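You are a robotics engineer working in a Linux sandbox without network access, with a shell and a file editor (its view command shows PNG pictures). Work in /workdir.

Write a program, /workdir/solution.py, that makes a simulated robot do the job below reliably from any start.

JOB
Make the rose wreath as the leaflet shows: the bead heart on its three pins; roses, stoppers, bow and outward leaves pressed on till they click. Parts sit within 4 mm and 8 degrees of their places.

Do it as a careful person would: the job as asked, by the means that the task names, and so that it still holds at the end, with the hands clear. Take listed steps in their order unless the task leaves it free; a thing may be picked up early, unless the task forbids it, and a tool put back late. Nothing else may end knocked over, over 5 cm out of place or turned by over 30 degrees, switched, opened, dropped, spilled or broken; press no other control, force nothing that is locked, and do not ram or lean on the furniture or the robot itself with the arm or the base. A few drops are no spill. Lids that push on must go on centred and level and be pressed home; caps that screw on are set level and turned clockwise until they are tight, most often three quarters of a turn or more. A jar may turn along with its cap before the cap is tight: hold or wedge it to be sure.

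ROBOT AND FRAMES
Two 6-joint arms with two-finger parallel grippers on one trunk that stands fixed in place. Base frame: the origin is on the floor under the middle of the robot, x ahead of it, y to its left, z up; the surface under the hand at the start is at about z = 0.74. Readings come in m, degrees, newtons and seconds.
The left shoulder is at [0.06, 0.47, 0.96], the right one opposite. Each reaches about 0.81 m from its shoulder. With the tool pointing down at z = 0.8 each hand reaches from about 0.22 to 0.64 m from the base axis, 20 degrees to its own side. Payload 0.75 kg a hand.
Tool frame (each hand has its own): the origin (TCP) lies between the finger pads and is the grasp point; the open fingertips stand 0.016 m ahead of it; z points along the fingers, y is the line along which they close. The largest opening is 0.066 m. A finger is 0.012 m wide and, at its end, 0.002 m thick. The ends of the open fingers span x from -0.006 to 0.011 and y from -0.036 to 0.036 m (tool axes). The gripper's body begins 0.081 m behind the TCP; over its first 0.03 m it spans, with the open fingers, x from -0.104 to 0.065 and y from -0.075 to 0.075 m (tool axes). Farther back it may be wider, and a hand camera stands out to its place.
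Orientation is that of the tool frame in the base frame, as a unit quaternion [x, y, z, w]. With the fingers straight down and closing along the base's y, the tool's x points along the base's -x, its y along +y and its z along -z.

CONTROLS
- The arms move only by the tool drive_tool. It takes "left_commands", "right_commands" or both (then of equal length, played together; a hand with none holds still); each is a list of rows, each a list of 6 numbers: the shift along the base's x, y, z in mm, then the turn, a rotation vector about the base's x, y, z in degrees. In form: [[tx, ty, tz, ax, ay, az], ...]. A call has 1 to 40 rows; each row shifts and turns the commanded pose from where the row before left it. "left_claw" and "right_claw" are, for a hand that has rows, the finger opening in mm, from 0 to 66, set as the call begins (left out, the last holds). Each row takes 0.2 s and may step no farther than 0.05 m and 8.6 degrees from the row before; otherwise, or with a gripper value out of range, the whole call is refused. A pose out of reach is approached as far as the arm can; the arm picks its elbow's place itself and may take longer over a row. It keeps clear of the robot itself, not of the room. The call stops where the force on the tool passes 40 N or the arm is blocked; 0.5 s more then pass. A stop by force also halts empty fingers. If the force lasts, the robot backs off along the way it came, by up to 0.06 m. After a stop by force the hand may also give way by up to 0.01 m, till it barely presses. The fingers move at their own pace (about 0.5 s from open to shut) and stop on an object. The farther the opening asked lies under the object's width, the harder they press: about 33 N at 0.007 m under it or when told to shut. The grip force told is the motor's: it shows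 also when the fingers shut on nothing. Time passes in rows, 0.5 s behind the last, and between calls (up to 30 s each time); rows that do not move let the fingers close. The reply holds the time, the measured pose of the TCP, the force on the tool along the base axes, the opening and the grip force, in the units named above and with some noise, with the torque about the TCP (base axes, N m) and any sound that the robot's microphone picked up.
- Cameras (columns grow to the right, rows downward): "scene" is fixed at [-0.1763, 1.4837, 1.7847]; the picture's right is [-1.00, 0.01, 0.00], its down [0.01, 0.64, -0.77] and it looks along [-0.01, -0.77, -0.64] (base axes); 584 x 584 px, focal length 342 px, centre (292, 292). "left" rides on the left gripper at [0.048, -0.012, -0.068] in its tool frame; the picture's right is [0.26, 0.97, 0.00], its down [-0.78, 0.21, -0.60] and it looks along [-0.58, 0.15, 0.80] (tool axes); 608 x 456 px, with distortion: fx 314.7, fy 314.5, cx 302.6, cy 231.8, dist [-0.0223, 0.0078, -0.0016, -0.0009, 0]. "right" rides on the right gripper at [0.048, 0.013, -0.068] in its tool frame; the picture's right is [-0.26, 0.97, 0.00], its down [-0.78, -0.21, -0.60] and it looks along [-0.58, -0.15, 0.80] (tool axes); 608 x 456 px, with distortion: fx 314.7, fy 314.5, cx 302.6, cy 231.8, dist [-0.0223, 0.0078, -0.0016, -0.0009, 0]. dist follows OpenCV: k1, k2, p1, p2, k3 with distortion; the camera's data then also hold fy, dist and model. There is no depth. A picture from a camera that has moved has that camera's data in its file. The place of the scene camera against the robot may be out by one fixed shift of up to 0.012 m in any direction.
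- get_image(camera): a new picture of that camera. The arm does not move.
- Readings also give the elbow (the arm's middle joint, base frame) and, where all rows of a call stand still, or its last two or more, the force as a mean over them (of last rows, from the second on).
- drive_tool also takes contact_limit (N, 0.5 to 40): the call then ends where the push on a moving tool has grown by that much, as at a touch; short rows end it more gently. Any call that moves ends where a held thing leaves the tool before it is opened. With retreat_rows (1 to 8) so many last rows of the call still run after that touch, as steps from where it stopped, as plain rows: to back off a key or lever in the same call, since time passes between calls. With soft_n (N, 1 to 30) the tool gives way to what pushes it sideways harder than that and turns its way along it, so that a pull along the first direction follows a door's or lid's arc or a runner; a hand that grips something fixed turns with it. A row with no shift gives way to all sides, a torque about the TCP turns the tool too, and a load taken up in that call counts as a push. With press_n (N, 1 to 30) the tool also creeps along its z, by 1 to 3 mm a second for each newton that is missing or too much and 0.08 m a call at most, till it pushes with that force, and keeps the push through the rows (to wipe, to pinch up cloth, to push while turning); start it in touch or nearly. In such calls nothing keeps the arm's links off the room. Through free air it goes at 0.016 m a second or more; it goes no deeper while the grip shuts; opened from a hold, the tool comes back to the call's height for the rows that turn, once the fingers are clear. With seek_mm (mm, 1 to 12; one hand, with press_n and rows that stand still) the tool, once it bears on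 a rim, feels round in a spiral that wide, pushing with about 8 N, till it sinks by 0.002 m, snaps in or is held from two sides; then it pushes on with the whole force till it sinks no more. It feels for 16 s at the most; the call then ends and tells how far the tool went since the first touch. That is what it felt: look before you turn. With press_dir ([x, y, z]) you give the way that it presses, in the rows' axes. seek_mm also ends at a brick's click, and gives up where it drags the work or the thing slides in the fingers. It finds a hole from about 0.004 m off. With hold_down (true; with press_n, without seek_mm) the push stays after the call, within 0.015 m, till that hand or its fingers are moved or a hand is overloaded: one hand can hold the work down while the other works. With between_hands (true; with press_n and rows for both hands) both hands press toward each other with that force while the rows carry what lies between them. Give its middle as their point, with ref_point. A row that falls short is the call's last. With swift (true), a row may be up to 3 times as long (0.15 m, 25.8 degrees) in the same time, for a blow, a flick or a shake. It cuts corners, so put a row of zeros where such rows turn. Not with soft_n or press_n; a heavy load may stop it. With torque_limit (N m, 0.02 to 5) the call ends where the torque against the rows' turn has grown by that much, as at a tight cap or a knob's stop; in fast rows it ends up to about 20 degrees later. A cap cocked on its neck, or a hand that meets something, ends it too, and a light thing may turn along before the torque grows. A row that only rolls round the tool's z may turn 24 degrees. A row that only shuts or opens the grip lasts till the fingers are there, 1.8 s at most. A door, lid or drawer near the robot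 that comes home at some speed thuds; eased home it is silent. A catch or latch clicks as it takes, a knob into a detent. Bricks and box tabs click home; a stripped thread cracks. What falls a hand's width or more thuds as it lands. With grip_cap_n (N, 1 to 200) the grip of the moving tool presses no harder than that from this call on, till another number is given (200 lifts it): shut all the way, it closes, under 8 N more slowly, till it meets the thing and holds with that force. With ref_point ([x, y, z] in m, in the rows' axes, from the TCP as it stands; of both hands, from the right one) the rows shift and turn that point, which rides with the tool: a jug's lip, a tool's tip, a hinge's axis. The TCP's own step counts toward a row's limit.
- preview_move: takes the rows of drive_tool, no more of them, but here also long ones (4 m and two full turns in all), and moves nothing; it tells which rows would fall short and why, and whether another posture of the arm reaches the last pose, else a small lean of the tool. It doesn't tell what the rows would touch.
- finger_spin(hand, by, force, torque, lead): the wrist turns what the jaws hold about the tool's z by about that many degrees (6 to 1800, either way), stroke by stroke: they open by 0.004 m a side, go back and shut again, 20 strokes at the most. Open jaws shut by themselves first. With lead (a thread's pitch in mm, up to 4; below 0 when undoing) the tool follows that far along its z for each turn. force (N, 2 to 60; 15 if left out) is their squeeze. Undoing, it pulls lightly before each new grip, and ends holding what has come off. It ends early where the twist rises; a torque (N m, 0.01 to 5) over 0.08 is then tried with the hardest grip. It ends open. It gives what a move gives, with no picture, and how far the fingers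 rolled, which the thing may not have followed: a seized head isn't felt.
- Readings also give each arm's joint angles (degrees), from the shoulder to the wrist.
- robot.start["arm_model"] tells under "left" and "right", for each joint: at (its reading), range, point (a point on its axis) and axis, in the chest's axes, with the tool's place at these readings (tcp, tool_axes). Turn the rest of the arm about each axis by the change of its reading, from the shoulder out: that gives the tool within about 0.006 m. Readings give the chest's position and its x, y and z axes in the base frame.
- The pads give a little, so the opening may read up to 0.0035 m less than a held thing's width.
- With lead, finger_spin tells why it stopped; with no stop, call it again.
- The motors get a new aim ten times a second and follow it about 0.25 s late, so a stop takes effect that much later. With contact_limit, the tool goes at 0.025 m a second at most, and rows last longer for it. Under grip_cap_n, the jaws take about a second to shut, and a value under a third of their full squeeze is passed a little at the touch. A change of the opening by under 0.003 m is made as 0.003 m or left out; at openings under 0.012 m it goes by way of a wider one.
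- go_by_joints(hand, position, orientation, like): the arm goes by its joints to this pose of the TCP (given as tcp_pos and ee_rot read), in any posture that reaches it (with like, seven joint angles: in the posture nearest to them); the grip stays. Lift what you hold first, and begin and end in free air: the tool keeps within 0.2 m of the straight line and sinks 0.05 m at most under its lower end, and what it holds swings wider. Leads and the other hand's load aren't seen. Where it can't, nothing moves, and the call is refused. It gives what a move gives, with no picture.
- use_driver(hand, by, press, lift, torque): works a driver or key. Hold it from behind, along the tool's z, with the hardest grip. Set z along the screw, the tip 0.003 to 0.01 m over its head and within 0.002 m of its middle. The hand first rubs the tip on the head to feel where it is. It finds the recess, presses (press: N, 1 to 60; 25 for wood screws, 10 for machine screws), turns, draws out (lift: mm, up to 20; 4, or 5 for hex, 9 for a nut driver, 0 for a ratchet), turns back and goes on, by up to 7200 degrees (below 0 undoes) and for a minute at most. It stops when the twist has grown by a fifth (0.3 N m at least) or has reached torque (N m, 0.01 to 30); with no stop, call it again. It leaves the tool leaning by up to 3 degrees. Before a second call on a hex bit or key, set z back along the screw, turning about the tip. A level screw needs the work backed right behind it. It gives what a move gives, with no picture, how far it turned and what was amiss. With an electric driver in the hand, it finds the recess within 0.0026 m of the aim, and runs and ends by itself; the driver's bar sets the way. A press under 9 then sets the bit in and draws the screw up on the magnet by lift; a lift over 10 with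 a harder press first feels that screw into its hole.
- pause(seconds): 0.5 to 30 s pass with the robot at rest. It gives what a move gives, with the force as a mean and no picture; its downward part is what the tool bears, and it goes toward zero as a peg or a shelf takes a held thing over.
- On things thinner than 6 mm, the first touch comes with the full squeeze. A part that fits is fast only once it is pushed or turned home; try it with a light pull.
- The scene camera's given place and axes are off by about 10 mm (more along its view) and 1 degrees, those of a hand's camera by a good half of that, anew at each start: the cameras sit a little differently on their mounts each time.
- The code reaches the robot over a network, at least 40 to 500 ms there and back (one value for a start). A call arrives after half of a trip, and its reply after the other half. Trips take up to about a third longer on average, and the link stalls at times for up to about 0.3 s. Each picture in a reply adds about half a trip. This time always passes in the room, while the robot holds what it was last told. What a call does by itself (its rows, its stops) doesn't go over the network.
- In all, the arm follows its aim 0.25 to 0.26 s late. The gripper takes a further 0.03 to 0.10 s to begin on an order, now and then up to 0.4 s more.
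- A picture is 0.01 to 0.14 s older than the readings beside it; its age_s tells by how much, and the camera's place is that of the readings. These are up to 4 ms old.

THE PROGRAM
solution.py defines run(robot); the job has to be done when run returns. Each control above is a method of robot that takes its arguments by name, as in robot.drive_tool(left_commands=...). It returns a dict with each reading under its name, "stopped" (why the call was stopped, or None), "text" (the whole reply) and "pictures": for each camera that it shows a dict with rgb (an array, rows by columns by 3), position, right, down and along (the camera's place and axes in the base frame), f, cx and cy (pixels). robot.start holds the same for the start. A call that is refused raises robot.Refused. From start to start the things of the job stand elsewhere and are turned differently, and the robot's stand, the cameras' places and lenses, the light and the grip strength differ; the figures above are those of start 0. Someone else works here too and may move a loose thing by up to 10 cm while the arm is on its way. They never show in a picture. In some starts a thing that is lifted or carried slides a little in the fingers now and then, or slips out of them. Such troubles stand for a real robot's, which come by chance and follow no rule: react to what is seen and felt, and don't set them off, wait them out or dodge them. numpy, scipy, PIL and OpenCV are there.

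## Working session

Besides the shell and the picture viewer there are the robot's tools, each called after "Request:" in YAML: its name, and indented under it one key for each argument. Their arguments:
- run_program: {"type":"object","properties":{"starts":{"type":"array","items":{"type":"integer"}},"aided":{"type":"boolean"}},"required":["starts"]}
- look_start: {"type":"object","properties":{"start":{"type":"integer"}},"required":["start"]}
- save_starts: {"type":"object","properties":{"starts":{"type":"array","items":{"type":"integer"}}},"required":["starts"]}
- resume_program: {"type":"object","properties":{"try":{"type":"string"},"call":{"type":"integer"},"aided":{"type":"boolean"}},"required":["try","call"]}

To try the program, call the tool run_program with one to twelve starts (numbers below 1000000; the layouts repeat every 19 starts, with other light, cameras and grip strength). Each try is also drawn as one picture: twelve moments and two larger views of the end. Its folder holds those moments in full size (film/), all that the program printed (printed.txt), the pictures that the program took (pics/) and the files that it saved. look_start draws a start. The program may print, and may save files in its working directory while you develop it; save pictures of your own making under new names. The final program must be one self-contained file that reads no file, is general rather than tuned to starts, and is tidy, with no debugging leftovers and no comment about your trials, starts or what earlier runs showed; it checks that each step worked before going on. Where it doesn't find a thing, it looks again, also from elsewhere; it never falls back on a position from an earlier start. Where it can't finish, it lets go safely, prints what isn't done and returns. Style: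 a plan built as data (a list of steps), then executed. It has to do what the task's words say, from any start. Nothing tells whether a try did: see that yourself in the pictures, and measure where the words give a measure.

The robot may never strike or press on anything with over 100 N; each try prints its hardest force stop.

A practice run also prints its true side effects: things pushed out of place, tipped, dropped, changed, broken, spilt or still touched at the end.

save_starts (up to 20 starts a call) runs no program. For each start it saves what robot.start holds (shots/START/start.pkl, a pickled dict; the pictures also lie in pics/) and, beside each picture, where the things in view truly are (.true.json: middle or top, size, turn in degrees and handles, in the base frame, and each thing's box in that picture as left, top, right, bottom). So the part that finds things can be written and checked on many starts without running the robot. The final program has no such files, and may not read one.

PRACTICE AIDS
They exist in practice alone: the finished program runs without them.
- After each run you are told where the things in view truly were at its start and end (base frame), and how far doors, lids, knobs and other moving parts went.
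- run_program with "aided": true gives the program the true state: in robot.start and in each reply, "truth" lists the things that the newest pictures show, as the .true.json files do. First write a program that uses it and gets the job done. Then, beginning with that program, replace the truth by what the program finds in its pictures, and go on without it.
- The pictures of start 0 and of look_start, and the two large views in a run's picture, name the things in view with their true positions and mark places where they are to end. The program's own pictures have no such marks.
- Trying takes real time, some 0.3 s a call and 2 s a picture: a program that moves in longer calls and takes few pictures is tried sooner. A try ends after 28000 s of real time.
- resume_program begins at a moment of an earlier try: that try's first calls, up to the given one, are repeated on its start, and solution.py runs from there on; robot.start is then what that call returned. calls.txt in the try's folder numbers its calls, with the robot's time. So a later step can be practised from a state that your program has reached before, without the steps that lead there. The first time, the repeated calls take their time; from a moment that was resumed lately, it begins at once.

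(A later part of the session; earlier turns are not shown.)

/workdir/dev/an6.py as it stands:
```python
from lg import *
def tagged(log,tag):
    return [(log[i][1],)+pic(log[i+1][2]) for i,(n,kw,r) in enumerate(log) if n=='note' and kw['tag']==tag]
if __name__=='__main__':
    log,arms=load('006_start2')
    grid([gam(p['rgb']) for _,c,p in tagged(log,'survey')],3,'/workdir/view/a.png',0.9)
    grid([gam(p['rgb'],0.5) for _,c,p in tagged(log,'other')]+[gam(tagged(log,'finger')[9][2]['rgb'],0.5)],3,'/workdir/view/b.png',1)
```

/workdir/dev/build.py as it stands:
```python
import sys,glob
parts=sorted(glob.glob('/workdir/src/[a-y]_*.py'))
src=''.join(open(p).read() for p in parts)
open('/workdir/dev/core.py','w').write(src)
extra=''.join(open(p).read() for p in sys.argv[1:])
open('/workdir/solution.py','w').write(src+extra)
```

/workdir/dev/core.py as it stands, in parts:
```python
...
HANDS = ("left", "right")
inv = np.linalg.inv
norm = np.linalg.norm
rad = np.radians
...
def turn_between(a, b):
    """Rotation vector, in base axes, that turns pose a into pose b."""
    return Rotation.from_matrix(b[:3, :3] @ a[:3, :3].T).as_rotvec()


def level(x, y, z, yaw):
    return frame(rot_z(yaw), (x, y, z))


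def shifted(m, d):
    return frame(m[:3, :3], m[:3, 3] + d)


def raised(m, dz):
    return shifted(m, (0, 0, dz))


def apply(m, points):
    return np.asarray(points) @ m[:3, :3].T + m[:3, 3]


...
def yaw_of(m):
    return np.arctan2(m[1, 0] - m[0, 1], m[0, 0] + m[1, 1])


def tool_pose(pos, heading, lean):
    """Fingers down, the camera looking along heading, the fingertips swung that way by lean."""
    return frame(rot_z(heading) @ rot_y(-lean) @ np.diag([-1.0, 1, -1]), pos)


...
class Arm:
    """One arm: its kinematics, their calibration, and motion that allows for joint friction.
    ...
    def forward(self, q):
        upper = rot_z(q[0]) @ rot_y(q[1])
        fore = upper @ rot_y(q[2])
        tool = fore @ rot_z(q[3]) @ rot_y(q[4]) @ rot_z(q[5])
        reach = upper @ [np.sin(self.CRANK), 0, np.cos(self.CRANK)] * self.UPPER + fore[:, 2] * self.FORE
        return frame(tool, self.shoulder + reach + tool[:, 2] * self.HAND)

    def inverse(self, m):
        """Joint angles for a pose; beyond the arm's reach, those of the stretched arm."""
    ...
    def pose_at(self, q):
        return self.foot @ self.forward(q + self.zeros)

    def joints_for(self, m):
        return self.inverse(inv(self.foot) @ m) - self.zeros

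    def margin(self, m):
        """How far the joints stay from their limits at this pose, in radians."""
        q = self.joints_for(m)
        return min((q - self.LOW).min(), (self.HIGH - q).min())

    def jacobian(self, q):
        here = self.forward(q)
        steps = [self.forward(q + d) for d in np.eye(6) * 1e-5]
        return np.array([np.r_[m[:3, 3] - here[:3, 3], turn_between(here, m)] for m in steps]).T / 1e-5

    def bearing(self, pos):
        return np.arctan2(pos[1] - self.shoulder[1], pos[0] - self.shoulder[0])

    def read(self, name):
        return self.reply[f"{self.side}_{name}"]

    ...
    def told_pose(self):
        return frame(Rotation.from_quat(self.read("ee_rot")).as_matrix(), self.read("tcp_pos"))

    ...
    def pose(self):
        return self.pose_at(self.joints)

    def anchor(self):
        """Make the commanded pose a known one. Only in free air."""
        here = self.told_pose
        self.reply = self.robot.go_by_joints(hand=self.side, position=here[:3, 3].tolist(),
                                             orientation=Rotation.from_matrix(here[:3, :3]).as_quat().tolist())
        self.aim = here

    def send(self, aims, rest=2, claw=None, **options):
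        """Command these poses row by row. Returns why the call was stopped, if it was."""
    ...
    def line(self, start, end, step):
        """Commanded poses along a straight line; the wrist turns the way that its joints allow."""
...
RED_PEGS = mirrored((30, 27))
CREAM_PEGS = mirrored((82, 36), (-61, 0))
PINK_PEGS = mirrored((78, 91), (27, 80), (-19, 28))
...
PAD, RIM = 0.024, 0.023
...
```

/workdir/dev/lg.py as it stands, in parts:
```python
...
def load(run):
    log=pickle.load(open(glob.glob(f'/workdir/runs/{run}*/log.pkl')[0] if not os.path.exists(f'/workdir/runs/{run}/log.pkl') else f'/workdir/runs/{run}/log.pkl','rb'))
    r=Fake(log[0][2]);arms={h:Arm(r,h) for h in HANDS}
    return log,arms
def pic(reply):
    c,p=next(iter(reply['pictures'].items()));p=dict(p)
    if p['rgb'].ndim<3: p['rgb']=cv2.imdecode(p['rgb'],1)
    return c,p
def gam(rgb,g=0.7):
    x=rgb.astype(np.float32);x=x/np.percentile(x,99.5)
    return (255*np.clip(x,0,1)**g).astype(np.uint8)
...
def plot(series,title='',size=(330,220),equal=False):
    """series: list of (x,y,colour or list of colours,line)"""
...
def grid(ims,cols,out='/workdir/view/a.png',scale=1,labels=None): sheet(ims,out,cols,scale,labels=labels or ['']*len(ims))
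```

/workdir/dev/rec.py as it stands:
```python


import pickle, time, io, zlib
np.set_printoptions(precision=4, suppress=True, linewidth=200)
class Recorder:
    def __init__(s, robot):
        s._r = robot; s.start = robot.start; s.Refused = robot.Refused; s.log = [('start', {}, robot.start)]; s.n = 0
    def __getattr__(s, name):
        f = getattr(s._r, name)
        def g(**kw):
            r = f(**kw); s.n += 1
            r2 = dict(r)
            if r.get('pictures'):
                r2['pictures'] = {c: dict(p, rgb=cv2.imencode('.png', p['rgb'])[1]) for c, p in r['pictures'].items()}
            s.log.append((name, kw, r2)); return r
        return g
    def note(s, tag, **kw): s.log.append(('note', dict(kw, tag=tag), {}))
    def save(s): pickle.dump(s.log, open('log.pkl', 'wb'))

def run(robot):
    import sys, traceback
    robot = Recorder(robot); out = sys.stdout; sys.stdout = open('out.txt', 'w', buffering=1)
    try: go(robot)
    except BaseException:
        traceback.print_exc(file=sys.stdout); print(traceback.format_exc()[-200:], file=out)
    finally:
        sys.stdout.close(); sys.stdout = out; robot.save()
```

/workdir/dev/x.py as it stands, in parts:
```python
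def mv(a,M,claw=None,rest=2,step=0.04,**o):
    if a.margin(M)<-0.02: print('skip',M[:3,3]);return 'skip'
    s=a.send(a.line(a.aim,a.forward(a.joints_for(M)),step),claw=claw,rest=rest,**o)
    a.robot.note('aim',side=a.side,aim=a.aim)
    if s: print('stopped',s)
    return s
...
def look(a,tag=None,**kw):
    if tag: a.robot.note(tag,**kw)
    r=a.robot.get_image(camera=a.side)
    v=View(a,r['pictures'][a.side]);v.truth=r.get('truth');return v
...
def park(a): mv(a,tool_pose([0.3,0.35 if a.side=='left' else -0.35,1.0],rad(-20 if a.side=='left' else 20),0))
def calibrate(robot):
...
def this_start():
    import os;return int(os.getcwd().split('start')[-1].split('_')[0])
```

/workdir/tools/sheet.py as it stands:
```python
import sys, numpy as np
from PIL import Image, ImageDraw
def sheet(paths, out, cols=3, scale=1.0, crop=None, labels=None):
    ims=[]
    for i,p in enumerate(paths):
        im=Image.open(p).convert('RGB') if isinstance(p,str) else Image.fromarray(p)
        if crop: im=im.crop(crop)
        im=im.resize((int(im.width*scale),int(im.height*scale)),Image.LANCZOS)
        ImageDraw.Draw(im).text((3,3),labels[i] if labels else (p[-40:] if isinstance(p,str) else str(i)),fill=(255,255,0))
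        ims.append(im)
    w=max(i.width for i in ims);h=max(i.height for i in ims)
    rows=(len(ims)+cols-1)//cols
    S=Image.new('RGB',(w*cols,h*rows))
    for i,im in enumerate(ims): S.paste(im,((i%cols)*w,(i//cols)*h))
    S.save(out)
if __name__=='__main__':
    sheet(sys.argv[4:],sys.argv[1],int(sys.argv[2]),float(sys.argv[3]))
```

View /workdir/view/a.png

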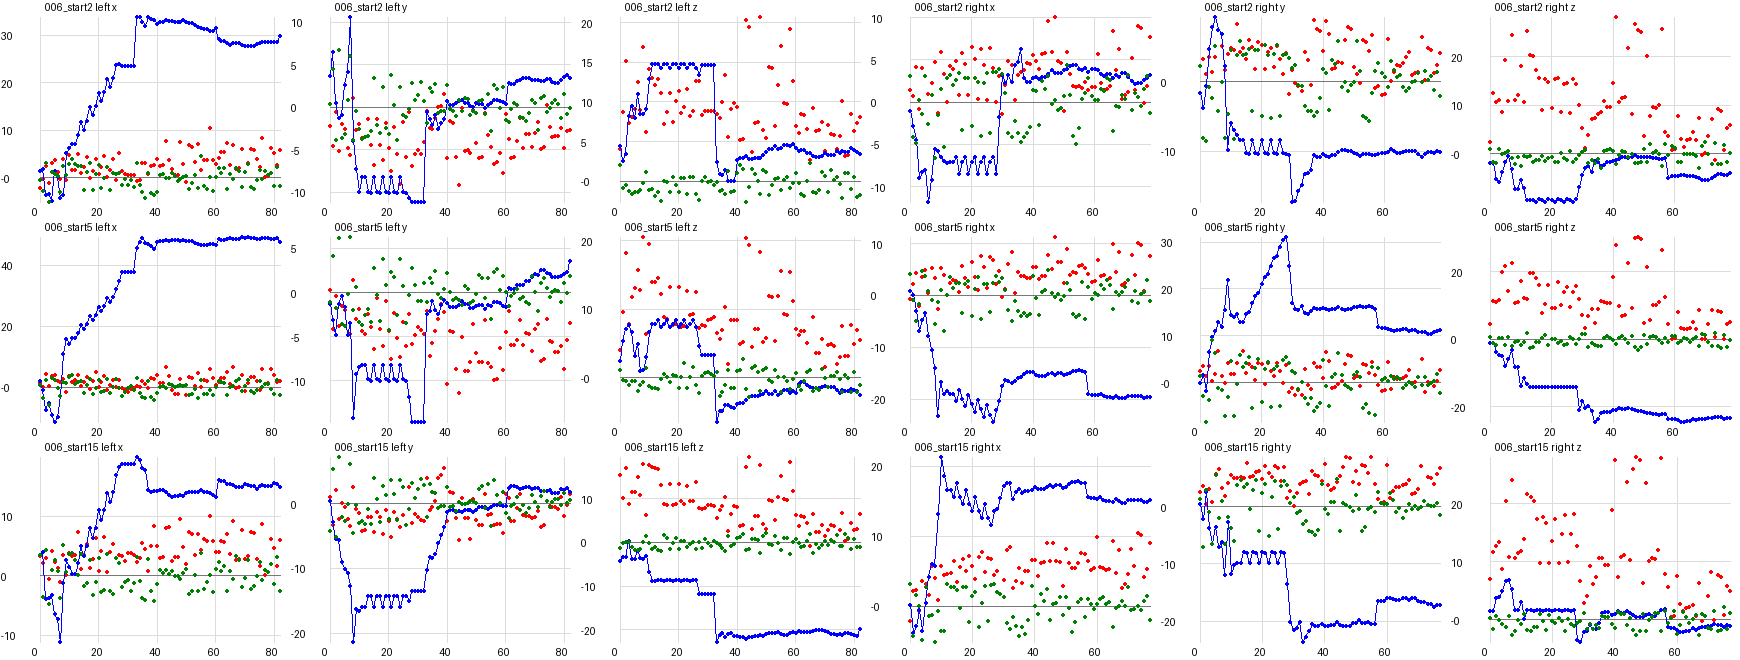

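```bash
cd /workdir/dev && cat > an8.py <<'EOF'
from lg import *
ims=[]
for k,run in enumerate(['006_start2','006_start5','006_start15']):
    log,arms=load(run)
    for h in HANDS:
        a=arms[h];C=[];Q=[];T=[]
        for i,(n,kw,r) in enumerate(log):
            if n in('drive_tool','pause','go_by_joints'): last=(n,kw,r)
            if n=='note' and kw['tag']=='aim' and kw['side']==h:
                a.reply=last[2];C.append(a.inverse(kw['aim']));Q.append(a.joints)
                T.append(a.jacobian(a.joints).T@np.r_[a.reply.get(h+'_mean force',a.read('ft_force')),a.read('wrist_torque')])
        C,Q,T=np.degrees(C),np.degrees(Q),np.array(T);t=np.arange(len(C))
        for j in range(3):
            d=np.diff(Q[:,j],prepend=Q[0,j]);col=['red' if x>0.15 else 'blue' if x<-0.15 else 'gray' for x in d]
            ims.append(plot([(t,-T[:,j],col)],f'{run} {h} tau{j}',(290,180)))
            e=C[:,j]-Q[:,j];K=np.polyfit(np.diff(T[42:,j]),np.diff(e[42:]),1)[0]
            ims.append(plot([(t,e-K*T[:,j],col)],f'resid; K={-1/rad(K):.0f}',(290,180)))
grid(ims,6)
EOF
python3 an8.py
```

```text
(no output)
```

View /workdir/view/a.png

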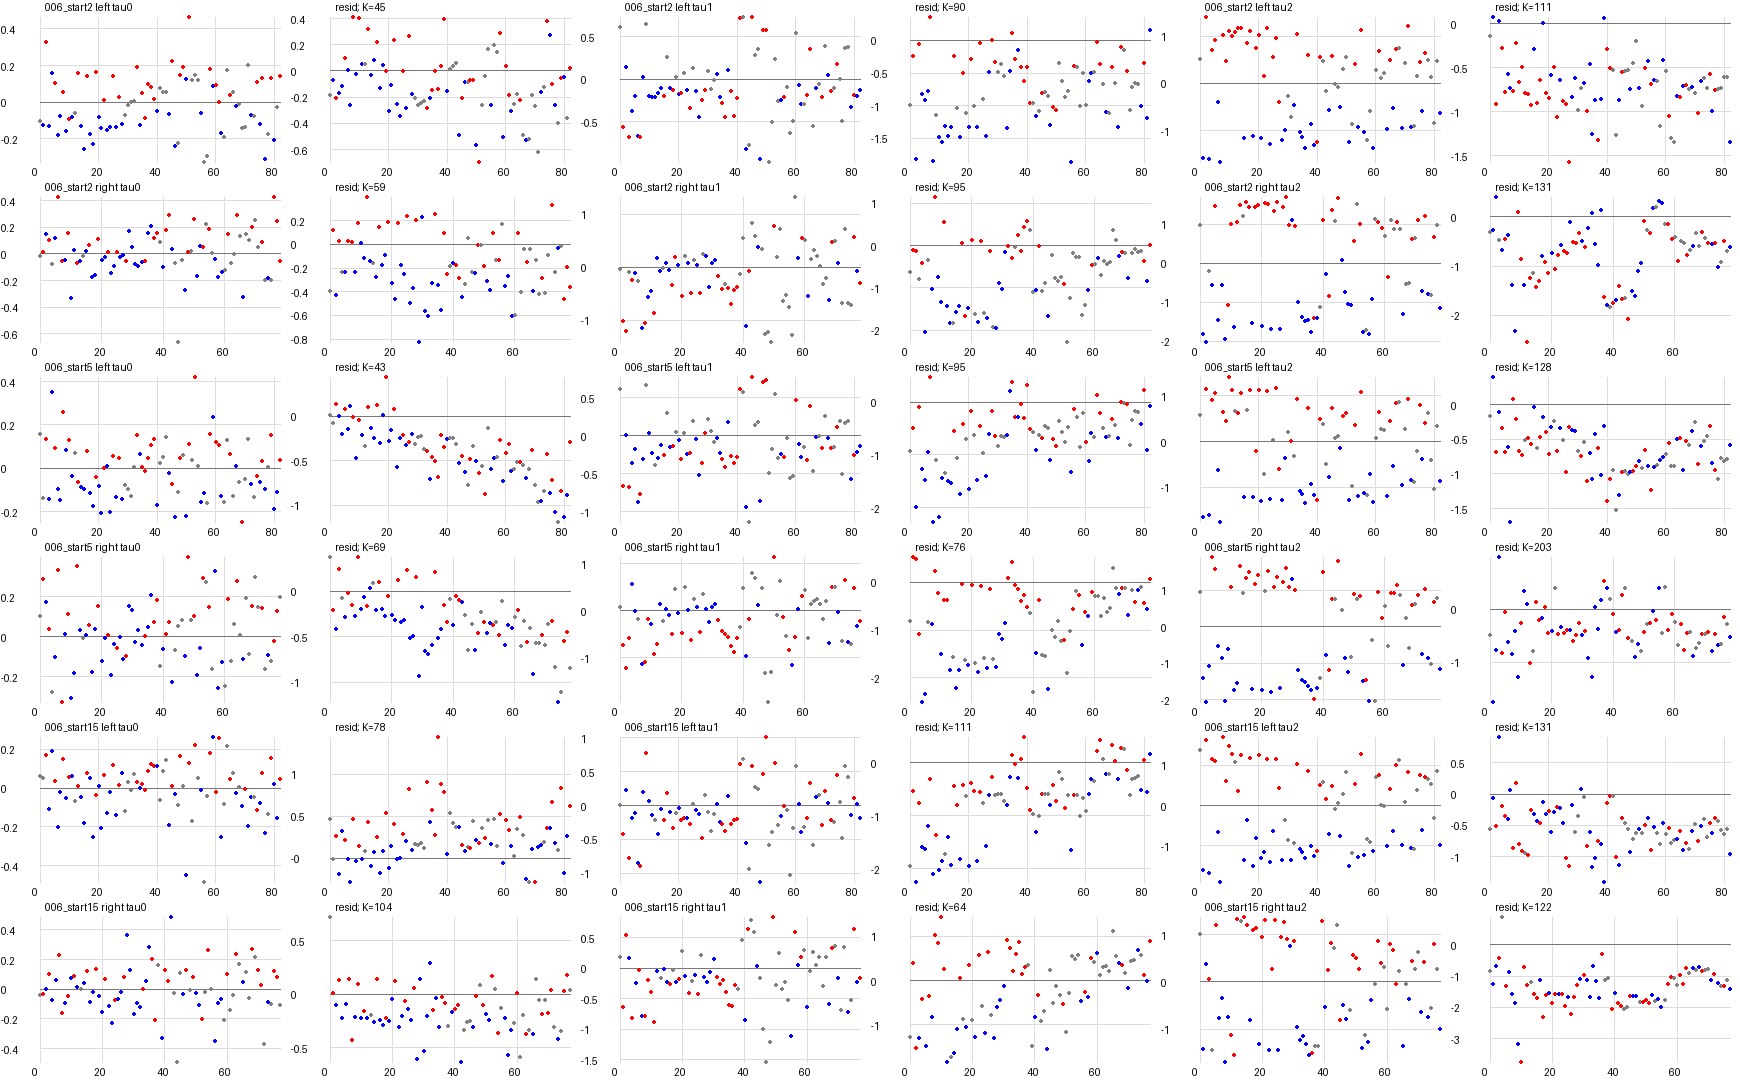

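```bash
cd /workdir && cat >> dev/x.py <<'EOF'
FR=rad([0.24,0.62,0.45,0.08,0.1,0.25])
def follow(a,poses,rest=2,dead=rad(0.04),**o):
    q=a.joints;play=getattr(a,'play',np.zeros(6));c0=a.inverse(a.aim);centre=c0-q-play;aims=[];last=a.aim;at=q.copy();p=play.copy()
    for m in poses:
        t=a.joints_for(m);go=abs(t-at)>dead
        p=np.where(go,np.sign(t-at)*FR,p);at=np.where(go,t,at)
        aim=a.forward(at+centre+p);aims+=a.line(last,aim,0.045);last=aim
    s=a.send(aims,rest=rest,**o)
    a.play=p if not s else np.zeros(6)
    a.robot.note('aim',side=a.side,aim=a.aim)
    return s
def glide(a,M,step=0.03,**o):
    P=a.line(a.told_pose,a.forward(a.joints_for(M)),step)
    return follow(a,[a.pose_at(a.inverse(p)) for p in P],**o)
def settle(a,M,tol=0.0005,n=8,verbose=True):
    for k in range(n):
        e=M[:3,3]-a.pose[:3,3]
        if verbose: print('   settle',(e*1000).round(1),np.degrees(a.joints_for(M)-a.joints).round(2))
        if norm(e[:2])<tol and abs(e[2])<2*tol: return True
        follow(a,[M])
def state(a,ref):
    M=a.pose;t=a.reply['text']
    extra=[l for l in t.split('\n') if not l.startswith(('left_','right_','chest','clock','left joints','right joints'))]
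    return f"{((M[:3,3]-ref[:3,3])*1000).round(1)} rot {np.degrees(turn_between(ref,M)).round(1)} F {a.reply.get(a.side+'_mean force',a.read('ft_force'))} w {a.read('grip_width')} g {a.read('grasp_force')} {extra}"
def survey_truth(arms,form):
    L,R=arms;T={}
    for a,ys in [(R,[-0.35,-0.12]),(L,[0.2,0.45])]:
        for y in ys:
            for x,lean in [(0.24,0),(0.44,5)]:
                mv(a,tool_pose([x,y,1.03],rad(15 if a is R else -15),rad(lean)),rest=3)
                for t in look(a,'survey').truth: T[(t['name'],*t['centre'])]=t
        park(a)
    c=np.array([t for t in T.values() if 'form' in t['name']][0]['centre'])
    def conv(t): return (t['name'],apply(form,[t['centre'][0]-c[0]+0.012,t['centre'][1]-c[1],0]),rad(t['yaw'])+yaw_of(form),t)
    return [conv(t) for t in T.values()],conv
EOF
cat > dev/e5.py <<'EOF'

def go(robot):
    S=this_start()
    if S==5:
        L=Arm(robot,'left');L.anchor()
        mv(L,tool_pose([0.4,0.1,0.86],rad(-30),rad(10)));q=L.inverse(L.aim)
        for d in [0.12]*22+[-0.12]*26+[0.12]*22:
            q=q+rad(d)*np.array([0.5,1,-0.8,0.3,0.3,0.6]);L.send([L.forward(q)]);robot.note('aim',side='left',aim=L.aim)
        rng=np.random.default_rng(0)
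        for k in range(10):
            M=tool_pose(np.array([0.38,0.12,0.86])+rng.uniform(-1,1,3)*[0.06,0.08,0.02],rad(-30),rad(10))
            glide(L,raised(M,0.04));glide(L,M,step=0.012);print('target',k);settle(L,M)
        return
    arms,form=calibrate(robot);L,R=arms
    things,conv=survey_truth(arms,form)
    roses=sorted([t for t in things if 'rose' in t[0]],key=lambda t:norm(t[1][:2]-[0.35,-0.25]))
    a=R
    for k,(peg,off,h) in enumerate([(RED_PEGS[1],0,0.028),(CREAM_PEGS[2],0.002,0.032),(PINK_PEGS[1],0.004,0.036)]):
        n,p,yaw,t=roses[k];lean=rad(10)
        G=tool_pose(p+[0,0,h],a.bearing(p),lean)
        glide(a,raised(G,0.09),claw=0.066);v=look(a,'pre',p=p)
        n,p,yaw,t=min([conv(t) for t in v.truth if t['name']==n],key=lambda t:norm(t[1]-p));print(n,p,t)
        G=tool_pose(p+[0,0,h],a.bearing(p),lean)
        glide(a,raised(G,0.03));settle(a,raised(G,0.03),0.001);glide(a,G,step=0.01);settle(a,G,0.001);look(a,'open',p=p,yaw=yaw)
        a.send([],rest=5,claw=0);print('shut',state(a,G));G=a.pose;look(a,'shut',p=p,yaw=yaw)
        glide(a,raised(G,0.1));print('lifted',state(a,G));print(min([t for t in look(a,'held').truth if t['name']==n],key=lambda t:-t['centre'][2]))
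        q=apply(form,[*peg,0]);P=level(*(q+[0,0,PAD]),a.bearing(q))@inv(level(*p,a.bearing(p)))@G;P=shifted(P,[0,off,0])
        print('margin',a.margin(P))
        glide(a,raised(P,0.07));glide(a,raised(P,0.026),step=0.012);settle(a,raised(P,0.026))
        print(min([t for t in look(a,'hover').truth if t['name']==n],key=lambda t:norm(conv(t)[1]-q)))
        for z in np.arange(0.022,0.0,-0.004):
            follow(a,[raised(P,z)]);print(round(z,3),state(a,P))
        look(a,'down')
        for f in [5,10,18,26]:
            a.send([],rest=8,press_n=f,press_dir=[0,0,-1]);print('press',f,state(a,P),np.degrees(a.inverse(a.aim)-a.joints).round(2))
            print(min([t for t in look(a,'pressed').truth if t['name']==n],key=lambda t:norm(conv(t)[1]-q)))
        a.send([],rest=3);print('after',state(a,P))
        a.send([],rest=4,claw=min(0.066,a.read('grip_width')+0.012));print('open',state(a,P))
        a.aim=a.told_pose;a.send([raised(a.aim,0.01*i) for i in range(1,10)]);print('up',state(a,P));a.anchor();a.play=np.zeros(6)
        print([t for t in look(a,'left').truth if 'form' in t['name'] or norm(conv(t)[1]-q)<0.03])
EOF
python3 dev/build.py dev/rec.py dev/x.py dev/e5.py
```

```text
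(no output)
```

Request:
run_program:
  starts: [2,5]
  aided: true

```text
start 2: the program ran to its end; ended at 288 s after 197 calls; force stops 0; side effects: none; picture: runs/008_start2/film.png
truly, at the start (base frame, m): pegged heart form middle [0.356, 0.07, 0.762], turned -90.0 degrees; leaf sprig middle [0.256, 0.297, 0.75], turned -84.0 degrees; leaf sprig middle [0.255, 0.177, 0.75], turned -132.0 degrees; leaf sprig middle [0.524, 0.342, 0.75], turned 121.0 degrees; leaf sprig middle [0.56, 0.517, 0.75], turned -77.0 degrees; eyelet bead heart middle [0.34, 0.427, 0.747], turned -87.0 degrees; cream silk rose middle [0.503, -0.315, 0.76], turned 10.0 degrees; cream silk rose middle [0.358, -0.179, 0.76], turned -157.0 degrees; cream silk rose middle [0.425, -0.326, 0.76], turned -3.0 degrees; pink silk rose middle [0.246, -0.208, 0.76], turned -179.0 degrees; pink silk rose middle [0.558, -0.123, 0.76], turned -20.0 degrees; red silk rose middle [0.235, -0.363, 0.76], turned -21.0 degrees; red silk rose middle [0.436, -0.185, 0.76], turned -108.0 degrees; pink silk rose middle [0.523, -0.236, 0.76], turned 54.0 degrees; pink silk rose middle [0.61, -0.314, 0.76], turned -6.0 degrees; pink silk rose middle [0.317, -0.348, 0.76], turned -44.0 degrees
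truly, at the end (base frame, m): pegged heart form middle [0.36, 0.076, 0.762], turned -91.0 degrees; leaf sprig middle [0.256, 0.297, 0.75], turned -84.0 degrees; leaf sprig middle [0.255, 0.177, 0.75], turned -132.0 degrees; leaf sprig middle [0.524, 0.342, 0.75], turned 121.0 degrees; leaf sprig middle [0.56, 0.517, 0.75], turned -77.0 degrees; eyelet bead heart middle [0.34, 0.427, 0.747], turned -87.0 degrees; cream silk rose middle [0.503, -0.315, 0.76], turned 10.0 degrees; cream silk rose middle [0.425, -0.326, 0.76], turned -3.0 degrees; pink silk rose middle [0.428, -0.016, 0.784], turned 175.0 degrees; pink silk rose middle [0.558, -0.123, 0.76], turned -20.0 degrees; red silk rose middle [0.235, -0.363, 0.76], turned -21.0 degrees; red silk rose middle [0.436, -0.185, 0.76], turned -108.0 degrees; pink silk rose middle [0.424, -0.4, 0.76], turned -37.0 degrees; red stopper middle [0.588, 0.287, 0.75], turned -27.0 degrees; red stopper middle [0.411, 0.377, 0.75], turned -108.0 degrees; red stopper middle [0.724, 0.331, 0.75], turned -36.0 degrees

start 5: the program ran to its end; ended at 175 s after 141 calls; force stops 0; side effects: none; picture: runs/008_start5/film.png
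truly, at the start (base frame, m): pegged heart form middle [0.392, 0.07, 0.762], turned -90.0 degrees; leaf sprig middle [0.243, 0.331, 0.75], turned -92.0 degrees; leaf sprig middle [0.253, 0.175, 0.75], turned -113.0 degrees; leaf sprig middle [0.562, 0.356, 0.75], turned 14.0 degrees; eyelet bead heart middle [0.354, 0.424, 0.747], turned -87.0 degrees; cream silk rose middle [0.349, -0.191, 0.76], turned -107.0 degrees; cream silk rose middle [0.256, -0.156, 0.76], turned -40.0 degrees; cream silk rose middle [0.354, -0.398, 0.76], turned -125.0 degrees; pink silk rose middle [0.255, -0.239, 0.76], turned 43.0 degrees; pink silk rose middle [0.465, -0.151, 0.76], turned 86.0 degrees; red silk rose middle [0.439, -0.271, 0.76], turned -30.0 degrees; pink silk rose middle [0.596, -0.338, 0.76], turned -10.0 degrees; pink silk rose middle [0.548, -0.228, 0.76], turned -4.0 degrees; pink silk rose middle [0.462, -0.37, 0.76], turned -171.0 degrees; red stopper middle [0.553, 0.431, 0.75], turned 150.0 degrees; red stopper middle [0.429, 0.389, 0.75], turned -66.0 degrees
truly, at the end (base frame, m): pegged heart form middle [0.392, 0.07, 0.762], turned -90.0 degrees; leaf sprig middle [0.243, 0.331, 0.75], turned -92.0 degrees; leaf sprig middle [0.253, 0.175, 0.75], turned -113.0 degrees; leaf sprig middle [0.562, 0.356, 0.75], turned 14.0 degrees; eyelet bead heart middle [0.354, 0.424, 0.747], turned -87.0 degrees; cream silk rose middle [0.349, -0.191, 0.76], turned -107.0 degrees; cream silk rose middle [0.256, -0.156, 0.76], turned -40.0 degrees; cream silk rose middle [0.354, -0.398, 0.76], turned -125.0 degrees; pink silk rose middle [0.255, -0.239, 0.76], turned 43.0 degrees; pink silk rose middle [0.465, -0.151, 0.76], turned 86.0 degrees; red silk rose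 middle [0.439, -0.271, 0.76], turned -30.0 degrees; pink silk rose middle [0.596, -0.338, 0.76], turned -10.0 degrees; pink silk rose middle [0.548, -0.228, 0.76], turned -4.0 degrees; pink silk rose middle [0.462, -0.37, 0.76], turned -171.0 degrees; red stopper middle [0.553, 0.431, 0.75], turned 150.0 degrees; red stopper middle [0.429, 0.389, 0.75], turned -66.0 degrees
```

```bash
cd /workdir; cat runs/008_start2/out.txt | sed "s/'size'.*'yaw'/'yaw'/; s/, 'box.*//" | cut -c1-330; cat runs/008_start5/out.txt
```

```text
left 0.12328027220486604 [-6.5507 -0.7307  3.3876] [ 0.2526 -0.4072 -0.1843 -0.0002  0.1469  0.1124 -1.9803  0.3915  2.4943]
right 0.1444129056007597 [ 9.0431 -0.8577 -7.8838] [ 0.0016 -0.041  -0.0835  0.0249  0.3788  0.0656  1.3703 -2.71   -2.4511]
cream silk rose [ 0.3677 -0.1767  0.74  ] {'name': 'cream silk rose', 'centre': [0.358, -0.179, 0.76], 'yaw': -157.0, 'tilt': 0, 'foot_top_z': [0.74, 0.78]}
   settle [-0.6 -0.5  0.3] [-0.06 -0.07  0.02  0.24  0.25 -0.24]
   settle [-0.2 -0.3  0.1] [-0.05 -0.01 -0.04  0.13  0.2   0.04]
shut [-0.9 -0.8 -1.2] rot [-0.3 -0.   0.3] F [-0.16, -0.12, 1.34] w 0.0 g 26.0 []
lifted [  0.4   1.  101.9] rot [0.2 0.2 0.2] F [-0.51, -0.5, -2.51] w 0.0 g 25.4 []
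{'name': 'cream silk rose', 'centre': [0.503, -0.315, 0.76], 'yaw': 10.0, 'tilt': 0, 'foot_top_z': [0.74, 0.78]}
margin 0.18996823470304247
   settle [ 0.6 -1.7 -0.2] [-0.11 -0.37  0.76 -0.06 -0.43 -0.19]
   settle [0.2 0.4 3.5] [-0.05 -0.42  0.18  0.17 -0.06  0.06]
   settle [ 0.4 -0.5  1.6] [-0.01 -0.31  0.31 -0.15 -0.12  0.09]
   settle [-0.5  0.8 -0.1] [ 0.04  0.24 -0.47  0.14  0.34  0.05]
   settle [-0.3  0.3 -2.4] [ 0.06  0.16  0.16 -0.07 -0.35 -0.27]
   settle [-0.2  0.3  1. ] [ 0.04  0.29 -0.82 -0.01  0.85  0.08]
   settle [-0.8 -0.  -3.8] [ 0.05  0.14  0.46  0.06 -0.59  0.2 ]
   settle [-0.   0.6  1.7] [ 0.    0.04 -0.42  0.1   0.39 -0.24]
{'name': 'cream silk rose', 'centre': [0.304, -0.128, 0.76], 'yaw': -157.0, 'tilt': 0, 'foot_top_z': [0.74, 0.78]}
0.022 [ 1.1  1.6 25.2] rot [ 0.1 -0.   0.1] F [-4.25, -7.53, 0.45] w 0.0 g 25.9 []
0.018 [-0.8 -0.6 14.9] rot [0.  0.1 0.1] F [1.35, 2.07, 0.84] w 0.0 g 26.1 []
0.014 [ 0.2  0.1 16.6] rot [ 0.1 -0.1  0.2] F [-4.37, -6.74, 0.65] w 0.0 g 25.3 []
0.01 [ 0.3  0.6 10.5] rot [ 0.1 -0.1  0.2] F [-3.49, -5.86, 0.74] w 0.0 g 25.7 []
0.006 [ 0.5  0.6 10. ] rot [ 0.3 -0.2 -0.2] F [-0.12, -2.19, 7.72] w 0.0 g 25.4 []
0.002 [ 0.4  0.6 10.1] rot [ 0.3 -0.3 -0.2] F [-1.23, -3.66, 14.5] w 0.0 g 25.8 []
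press 5 [ 0.3  0.6 10.2] rot [ 0.3 -0.2 -0.1] F [0.08, -0.99, 7.75] w 0.0 g 25.7 [] [ 0.32  0.93 -0.85  0.19 -0.21 -0.11]
{'name': 'cream silk rose', 'centre': [0.304, -0.128, 0.76], 'yaw': -157.0, 'tilt': 0, 'foot_top_z': [0.74, 0.78]}
press 10 [ 0.4  0.6 10.1] rot [ 0.4 -0.1 -0.1] F [-0.93, -2.69, 10.27] w 0.0 g 25.8 [] [ 0.35  0.93 -0.89  0.08 -0.11 -0.03]
{'name': 'cream silk rose', 'centre': [0.304, -0.128, 0.76], 'yaw': -157.0, 'tilt': 0, 'foot_top_z': [0.74, 0.78]}
press 18 [1.2 2.  9.9] rot [ 0.8 -0.4 -0.1] F [-2.67, -5.68, 17.18] w 0.0 g 25.5 [] [ 0.34  0.94 -1.    0.12  0.49 -0.07]
{'name': 'cream silk rose', 'centre': [0.304, -0.128, 0.76], 'yaw': -157.0, 'tilt': 0, 'foot_top_z': [0.74, 0.78]}
press 26 [ 2.7  5.  10. ] rot [ 1.6 -0.9 -0.1] F [-5.52, -9.75, 23.91] w 0.0 g 25.6 [] [ 0.31  0.85 -0.94  0.13  1.46 -0.06]
{'name': 'cream silk rose', 'centre': [0.304, -0.128, 0.76], 'yaw': -157.0, 'tilt': 0, 'foot_top_z': [0.74, 0.78]}
after [ 2.7  5.1 10. ] rot [ 1.6 -0.9 -0.1] F [-7.71, -13.31, 26.99] w 0.0 g 25.1 []
open [6.5 4.3 9.8] rot [ 1.7 -1.1 -0.3] F [-7.59, -14.72, 24.71] w 0.0117 g 0.1 []
up [-3.2 -6.5 44.3] rot [-2.4  1.8 -0. ] F [-0.05, -0.3, -2.04] w 0.0121 g 0.0 []
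[{'name': 'pegged heart form', 'centre': [0.358, 0.076, 0.762], 'yaw': -90.0, 'tilt': 0, 'foot_top_z': [0.74, 0.784]}]
pink silk rose [ 0.3299 -0.3465  0.74  ] {'name': 'pink silk rose', 'centre': [0.317, -0.348, 0.76], 'yaw': -44.0, 'tilt': 0, 'foot_top_z': [0.74, 0.78]}
   settle [-0.5  0.5  2.3] [ 0.17 -0.69  0.45 -0.18 -0.4   0.5 ]
   settle [-1.1  0.4 -2.2] [ 0.05  0.44 -0.03  0.43 -0.05 -0.37]
   settle [1.9 0.7 1.7] [-0.01 -0.13 -0.35 -0.07  0.31 -0.14]
   settle [-1.8 -0.4 -3. ] [ 0.07  0.44  0.27  0.02 -0.42  0.47]
   settle [1.4 0.9 3.3] [ 0.07 -0.54 -0.23 -0.15  0.49  0.01]
   settle [-0.5 -0.8 -2.2] [-0.05  0.51 -0.17 -0.17  0.21 -0.43]
   settle [0.9 0.5 1.9] [ 0.09 -0.44  0.19 -0.28 -0.39  1.43]
   settle [-1.4 -0.1 -1.7] [-0.06  0.28  0.06  0.58  0.02 -1.31]
   settle [-0.7 -0.8  0.2] [ 0.09 -0.18  0.35 -0.9  -0.37  1.24]
   settle [-2.4 -1.2 -2. ] [-0.15  0.29  0.13  0.71  0.21 -1.29]
   settle [2.2 0.6 2.2] [ 0.16 -0.37 -0.09 -1.22 -0.08  1.97]
   settle [-1.9  1.  -1.3] [ 0.12  0.22  0.03  1.09  0.11 -1.24]
   settle [-0.5  0.2  0.1] [ 0.05 -0.05  0.02  0.11  0.11 -0.07]
shut [ 0.4  0.8 -0.3] rot [0.  0.1 0.1] F [-1.66, -1.05, 1.45] w 0.0431 g 33.1 []
lifted [-0.4 -1.3 99.9] rot [-0.1 -0.3 -0.3] F [-0.59, -0.09, -1.9] w 0.0431 g 33.2 []
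{'name': 'pink silk rose', 'centre': [0.318, -0.351, 0.86], 'yaw': -44.0, 'tilt': 3, 'foot_top_z': [0.839, 0.882]}
margin 0.2723642334136951
   settle [ 0.7 -1.5 -1.6] [-0.14 -0.27  0.85  0.07 -0.7   0.25]
   settle [0.5 1.1 4.1] [ 0.05 -0.2  -0.39 -0.18  0.36  0.25]
   settle [-0.5  0.6  0.4] [ 0.03  0.16 -0.41  0.14  0.39 -0.29]
   settle [-0.  -1.6 -3.1] [ 0.06 -0.03  0.65 -0.38 -0.47  0.66]
   settle [-1.2  0.4  1.3] [-0.   -0.05 -0.18  0.41  0.32 -0.26]
   settle [-0.5 -0.4 -1.7] [ 0.01  0.01  0.32  0.06 -0.29 -0.27]
   settle [0.1 0.4 1.5] [-0.01  0.02 -0.33  0.07  0.35 -0.31]
   settle [ 1.2 -1.3 -2.9] [-0.03 -0.04  0.67 -0.39 -0.74  0.42]
{'name': 'pink silk rose', 'centre': [0.284, 0.065, 0.808], 'yaw': -1.0, 'tilt': 3, 'foot_top_z': [0.786, 0.829]}
0.022 [-0.6  1.4 23. ] rot [0.3 0.1 0.1] F [-2.66, -6.18, 0.45] w 0.0431 g 32.8 []
0.018 [-0.3  1.  19.7] rot [ 0.1 -0.   0. ] F [-0.02, 0.55, 4.26] w 0.0431 g 33.0 []
0.014 [ 0.4  1.3 19.1] rot [ 0.5 -0.3  0. ] F [-0.25, 0.29, 11.92] w 0.0429 g 32.4 []
0.01 [ 0.7  1.9 19.2] rot [ 0.2 -0.2  0.2] F [-3.97, -7.5, 15.31] w 0.0429 g 32.4 []
0.006 [ 4.5  3.4 14. ] rot [ 1.7 -0.5 -0.5] F [-0.46, -1.23, 19.07] w 0.0407 g 32.5 []
0.002 [ 4.3  2.7 13.2] rot [ 1.1 -0.9 -0.3] F [-2.69, -8.79, 21.47] w 0.0407 g 31.5 []
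press 5 [ 1.9 -4.2  9.5] rot [-1.1 -0.1  0.1] F [0.56, -2.99, 9.9] w 0.0405 g 31.0 [] [ 0.58  2.09 -0.16  0.32 -1.58 -0.13]
{'name': 'pink silk rose', 'centre': [0.285, 0.063, 0.801], 'yaw': 4.0, 'tilt': 19, 'foot_top_z': [0.775, 0.827]}
press 10 [ 1.8 -4.4  9.3] rot [-1.2  0.1  0.1] F [0.24, -2.67, 10.9] w 0.0405 g 31.2 [] [ 0.62  1.97  0.04  0.17 -1.86 -0.02]
{'name': 'pink silk rose', 'centre': [0.285, 0.062, 0.801], 'yaw': 4.0, 'tilt': 19, 'foot_top_z': [0.775, 0.827]}
press 18 [ 2.3 -3.7  9.4] rot [-0.8 -0.1  0.1] F [-1.0, -6.87, 17.73] w 0.0405 g 31.2 [] [ 0.64  2.11 -0.25  0.17 -1.3  -0.01]
{'name': 'pink silk rose', 'centre': [0.285, 0.063, 0.801], 'yaw': 4.0, 'tilt': 19, 'foot_top_z': [0.775, 0.828]}
press 26 [ 4.2 -0.9  9. ] rot [-0.  -0.4 -0. ] F [-2.25, -10.81, 23.75] w 0.0405 g 31.2 [] [ 0.7   1.94 -0.08  0.19 -0.46 -0.07]
{'name': 'pink silk rose', 'centre': [0.287, 0.067, 0.8], 'yaw': 5.0, 'tilt': 23, 'foot_top_z': [0.773, 0.828]}
after [4.  0.5 2.1] rot [ 0.2 -0.4  0.1] F [-1.07, -5.53, 18.87] w 0.0405 g 30.9 []
open [  0.9  -4.3 -13.7] rot [-1.3  0.3  0.1] F [-0.04, -3.02, 10.27] w 0.0521 g 0.1 []
up [ -4.7 -10.   48.8] rot [-4.3  1.6  0.3] F [0.18, 0.23, -2.26] w 0.0524 g 0.1 []
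[{'name': 'pegged heart form', 'centre': [0.357, 0.075, 0.762], 'yaw': 6.0, 'tilt': 27, 'foot_top_z': [0.766, 0.825]}]
pink silk rose [ 0.2563 -0.2078  0.74  ] {'name': 'pink silk rose', 'centre': [0.246, -0.208, 0.76], 'yaw': -179.0, 'tilt': 0, 'foot_top_z': [0.74, 0.78]}
   settle [-1.1  0.   2.7] [ 0.11 -0.72  0.41  0.15 -0.16 -0.68]
   settle [-0.8 -0.  -1.2] [ 0.16  0.27 -0.12 -0.17  0.21  0.57]
   settle [1.5 1.6 1.4] [-0.12 -0.18 -0.04  0.35 -0.35 -0.45]
   settle [-0.8 -3.6 -2.8] [-0.13  0.34  0.24 -0.63  0.09  0.36]
   settle [0.9 2.9 0.8] [ 0.04  0.08 -0.42  0.66  0.07 -0.16]
   settle [-0.  -0.1  0.7] [ 0.03 -0.2   0.17 -0.18 -0.17  0.08]
shut [ 0.5  0.4 -0.5] rot [-0.2  0.3 -0.3] F [-2.13, -2.09, 1.1] w 0.0433 g 33.1 []
lifted [ -0.1  -2.1 100.7] rot [ 0.3 -0.3  0.1] F [-0.32, -0.37, -1.83] w 0.0433 g 33.0 []
{'name': 'pink silk rose', 'centre': [0.25, -0.213, 0.861], 'yaw': 180.0, 'tilt': 2, 'foot_top_z': [0.84, 0.882]}
margin 0.28277280195069365
   settle [1.8 1.4 2.3] [-0.08 -0.01 -0.4   0.06 -0.06 -0.08]
   settle [-1.3 -1.   1.8] [ 0.06 -0.03 -0.36 -0.07  1.01  0.25]
   settle [0.6 2.2 1. ] [ 0.05 -0.04 -0.03  0.12 -0.54 -0.32]
   settle [-0.3 -1.  -1.6] [ 0.03  0.12  0.05 -0.23  0.14  0.13]
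   settle [0.6 2.  0.1] [ 0.01  0.15 -0.26  0.22 -0.3  -0.04]
   settle [-1.  -1.4 -1.6] [ 0.04  0.02  0.24 -0.16  0.16  0.02]
   settle [0.2 1.6 1.3] [-0.01 -0.02 -0.19  0.28 -0.1  -0.08]
   settle [ 0.3 -0.3  1.1] [ 0.01  0.02 -0.29 -0.16  0.42 -0.02]
{'name': 'pink silk rose', 'centre': [0.425, -0.018, 0.812], 'yaw': 177.0, 'tilt': 2, 'foot_top_z': [0.791, 0.833]}
0.022 [-0.5  0.4 24. ] rot [0.2 0.  0. ] F [0.89, 0.7, 0.87] w 0.0433 g 32.7 []
0.018 [-1.   0.1 19.1] rot [0.1 0.1 0. ] F [-0.99, -1.64, 3.4] w 0.0433 g 32.8 []
0.014 [ 0.1  1.1 19.1] rot [ 0.3 -0.2  0. ] F [-2.43, -1.53, 8.7] w 0.0433 g 32.8 []
0.01 [0.7 1.2 6.9] rot [ 0.2 -0.2 -0. ] F [0.88, 2.0, 2.99] w 0.0433 g 33.1 []
0.006 [-1.5 -1.3  2.9] rot [-0.4  0.6  0.1] F [-1.05, -1.05, 1.87] w 0.0433 g 32.9 []
0.002 [-0.3 -0.9  0.2] rot [-0.1  0.1  0.2] F [0.53, 1.3, 3.85] w 0.0433 g 33.3 []
press 5 [-0.3 -0.8 -0. ] rot [0.  0.  0.2] F [-0.28, 0.85, 6.33] w 0.0433 g 33.2 [] [-0.3  -0.54 -0.74 -0.31  0.34  0.55]
{'name': 'pink silk rose', 'centre': [0.425, -0.019, 0.785], 'yaw': 177.0, 'tilt': 2, 'foot_top_z': [0.764, 0.806]}
press 10 [ 1.4  0.8 -1.4] rot [ 0.3 -0.6  0.2] F [-2.23, -1.41, 9.12] w 0.0431 g 32.5 ['heard: snap'] [-0.37 -0.73 -0.71  0.05  1.12  0.36]
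{'name': 'pink silk rose', 'centre': [0.426, -0.018, 0.784], 'yaw': 177.0, 'tilt': 1, 'foot_top_z': [0.764, 0.804]}
press 18 [ 2.2  2.  -1.8] rot [ 0.7 -0.9  0.2] F [-5.59, -5.71, 17.32] w 0.0431 g 33.2 [] [-0.39 -0.74 -0.86  0.06  1.77  0.33]
{'name': 'pink silk rose', 'centre': [0.427, -0.017, 0.784], 'yaw': 176.0, 'tilt': 0, 'foot_top_z': [0.764, 0.804]}
press 26 [ 4.5  4.8 -2.2] rot [ 1.6 -1.5  0.2] F [-7.37, -8.14, 23.19] w 0.0431 g 32.5 [] [-0.35 -0.82 -0.92 -0.05  3.    0.4 ]
{'name': 'pink silk rose', 'centre': [0.429, -0.014, 0.784], 'yaw': 176.0, 'tilt': 0, 'foot_top_z': [0.764, 0.804]}
after [ 4.6  4.9 -2.4] rot [ 1.6 -1.5  0.2] F [-9.44, -10.6, 25.5] w 0.0431 g 32.9 []
open [  3.4   2.8 -17.8] rot [ 0.9 -1.   0.1] F [-5.36, -5.59, 17.11] w 0.055 g 0.1 []
up [-2.4 -5.5 35.2] rot [-1.9  1.2 -0.2] F [-0.31, -0.1, -2.25] w 0.0552 g 0.1 []
[{'name': 'pegged heart form', 'centre': [0.36, 0.076, 0.762], 'yaw': 175.0, 'tilt': 0, 'foot_top_z': [0.764, 0.804]}]
target 0
   settle [ 0.1  0.2 -1.2] [-0.05  0.09  0.1   0.24 -0.21  0.26]
   settle [-0.7 -0.  -0.8] [-0.02  0.02  0.12 -0.13 -0.1   0.13]
   settle [0.4 0.8 0. ] [ 0.14 -0.04  0.05 -0.15  0.02  0.08]
   settle [0.8 0.5 1.1] [ 0.12 -0.1  -0.06 -0.05  0.1  -0.09]
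   settle [-2.1  0.1 -1.6] [-0.24 -0.06  0.44  0.23 -0.29 -0.15]
   settle [ 0.9 -0.9  2.9] [ 0.09 -0.06 -0.53 -0.28  0.56  0.03]
   settle [-1.5  3.1 -3. ] [ 0.09 -0.07  0.72  0.02 -0.22  0.24]
   settle [ 2.4 -2.5  3.6] [ 0.02 -0.04 -0.65  0.03  0.12  0.15]
target 1
   settle [-0.7 -1.9  1.9] [-0.36 -0.41  0.27  0.34 -0.58 -0.48]
   settle [-1.2  1.4 -1.9] [ 0.09  0.09  0.23 -0.27  0.05 -0.13]
   settle [ 0.2 -0.2  0.3] [-0.01  0.01 -0.08  0.05  0.08  0.19]
target 2
   settle [ 0.7 -0.9  0.6] [-0.09  0.15 -0.39  0.21  0.32 -0.23]
   settle [-0.4  0.2 -0.1] [-0.09 -0.16  0.31  0.23 -0.34 -0.01]
target 3
   settle [ 1.  -0.5  0.1] [ 0.01  0.16 -0.31  0.08  0.15 -0.18]
   settle [ 0.   0.1 -0.1] [ 0.01 -0.08  0.17  0.02 -0.25 -0.14]
target 4
   settle [-0.8  0.3  1.9] [-0.05 -0.2  -0.01 -0.    0.33 -0.17]
   settle [ 0.1 -1.3  2.5] [-0.07 -0.27  0.04 -0.03 -0.25  0.17]
   settle [0.7 0.2 0.4] [ 0.16  0.2  -0.47 -0.31  0.48  0.27]
   settle [ 0.1  0.9 -3.2] [-0.    0.25  0.17  0.21 -0.17 -0.23]
   settle [ 0.8 -1.5  2. ] [-0.03  0.2  -0.75 -0.04  0.5  -0.11]
   settle [-0.8  0.7 -2.4] [-0.03 -0.07  0.61  0.05 -0.53  0.25]
   settle [-0.3  0.2  1.4] [-0.05 -0.04 -0.23  0.1   0.44 -0.2 ]
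   settle [-1.   0.3 -2.7] [ 0.02 -0.05  0.62 -0.24 -0.62  0.52]
target 5
   settle [ 0.5 -0.2  0.8] [ 0.03 -0.09 -0.02  0.01 -0.05  0.14]
   settle [ 1.1 -0.9  1. ] [ 0.06 -0.12  0.01 -0.06 -0.37  0.09]
   settle [ 0.5 -0.7  0.3] [ 0.01  0.   -0.04 -0.07 -0.17 -0.19]
   settle [-0.5  0.3 -0.8] [-0.17  0.15 -0.06  0.4   0.22 -0.24]
   settle [-0.8  0.8 -0.3] [ 0.13 -0.04  0.1  -0.41  0.15  0.74]
   settle [ 1.2 -1.   1.6] [ 0.09  0.   -0.37 -0.21  0.24  0.  ]
   settle [-0.9  0.7 -1. ] [-0.21 -0.03  0.31  0.54 -0.21 -0.82]
   settle [-0.5 -1.3  1.2] [-0.09 -0.05 -0.2  -0.28  0.23  0.09]
target 6
   settle [-0.4  0.  -0.1] [-0.05 -0.11  0.23  0.05 -0.27  0.13]
target 7
   settle [ 1.7 -0.5 -0.2] [ 0.12  0.34 -0.5   0.04  0.33  0.19]
   settle [-1.2  0.2 -0.3] [-0.08 -0.29  0.57 -0.04 -0.65 -0.22]
   settle [1.  0.3 0.2] [ 0.15  0.09 -0.2  -0.07  0.21  0.18]
   settle [-0.8 -0.2  0.5] [-0.09 -0.13  0.1  -0.02 -0.01 -0.22]
   settle [ 0.7 -1.2 -0.1] [ 0.03  0.24 -0.37 -0.16  0.16  0.11]
   settle [ 0.   1.3 -0. ] [ 0.02 -0.16  0.27  0.27 -0.12  0.07]
   settle [ 0.9 -0.1  0.4] [ 0.08 -0.01 -0.06  0.03 -0.08  0.03]
   settle [-1.1  1.2 -0.9] [-0.03 -0.03  0.22  0.03  0.08 -0.19]
target 8
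   settle [-0.5 -0.5  0.5] [-0.08  0.04 -0.18  0.01  0.26 -0.21]
   settle [-0.3  0.5 -0.2] [-0.02  0.02 -0.01  0.1   0.16 -0.09]
   settle [ 0.6 -0.3  0.1] [-0.   -0.02  0.05  0.12 -0.27 -0.09]
   settle [ 0.5 -0.3  1.5] [-0.02 -0.06 -0.19  0.13  0.17  0.04]
   settle [-0.9  0.5 -1.5] [ 0.   -0.02  0.34 -0.11 -0.28  0.01]
   settle [ 1.5 -0.3  2.3] [ 0.15  0.15 -0.76 -0.14  0.8   0.12]
   settle [-0.4  1.6 -1.4] [ 0.1  -0.17  0.59 -0.02 -0.47 -0.16]
   settle [ 0.9 -0.3  2. ] [ 0.13 -0.08 -0.27 -0.23  0.21  0.6 ]
target 9
   settle [-0.5 -1.  -1.8] [-0.01  0.25 -0.08 -0.34 -0.08  0.5 ]
   settle [-0.5  1.  -0.2] [ 0.13 -0.02  0.04 -0.27  0.24  0.14]
   settle [ 0.   0.9 -0.2] [ 0.13  0.    0.01 -0.18  0.15 -0.16]
   settle [ 0.1 -0.6  0. ] [-0.2   0.03 -0.03  0.47 -0.09 -0.22]
   settle [-0.7  0.6 -0.2] [ 0.   -0.09  0.18 -0.02  0.01  0.24]
   settle [ 0.4 -0.   0.7] [ 0.08 -0.06 -0.05 -0.15  0.01 -0.34]
```

```bash
cd /workdir/dev && cat > an9.py <<'EOF'
from lg import *
from an6 import tagged
ims=[]
log,arms=load('008_start5');a=arms['left'];C=[];Q=[];P=[];A=[]
for i,(n,kw,r) in enumerate(log):
    if n in('drive_tool','pause','go_by_joints'): last=(n,kw,r)
    if n=='note' and kw['tag']=='aim':
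        a.reply=last[2];C.append(a.inverse(kw['aim']));Q.append(a.joints);P.append(a.told_pose[:3,3]);A.append(kw['aim'][:3,3])
C,Q=np.degrees(C)[:71],np.degrees(Q)[:71];t=np.arange(71);P=np.array(P)[:71]*1e3;A=np.array(A)[:71]*1e3
for j in range(6): ims.append(plot([(t,C[:,j]-C[0,j],'black',1),(t,Q[:,j]-C[0,j],'red',1)],f'j{j}',(500,300)))
for j in range(3): ims.append(plot([(t,A[:,j]-A[0,j],'black',1),(t,P[:,j]-A[0,j],'red',1)],'xyz'[j],(500,300)))
grid(ims,3)
log,arms=load('008_start2')
T=[(kw['tag'],pic(log[i+1][2])[1]) for i,(n,kw,r) in enumerate(log) if n=='note' and kw['tag'] in('pre','open','shut','held','hover','down','left')]
grid([gam(p['rgb']) for _,p in T],7,'/workdir/view/b.png',0.44,[t for t,_ in T])
EOF
python3 an9.py
```

```text
(no output)
```

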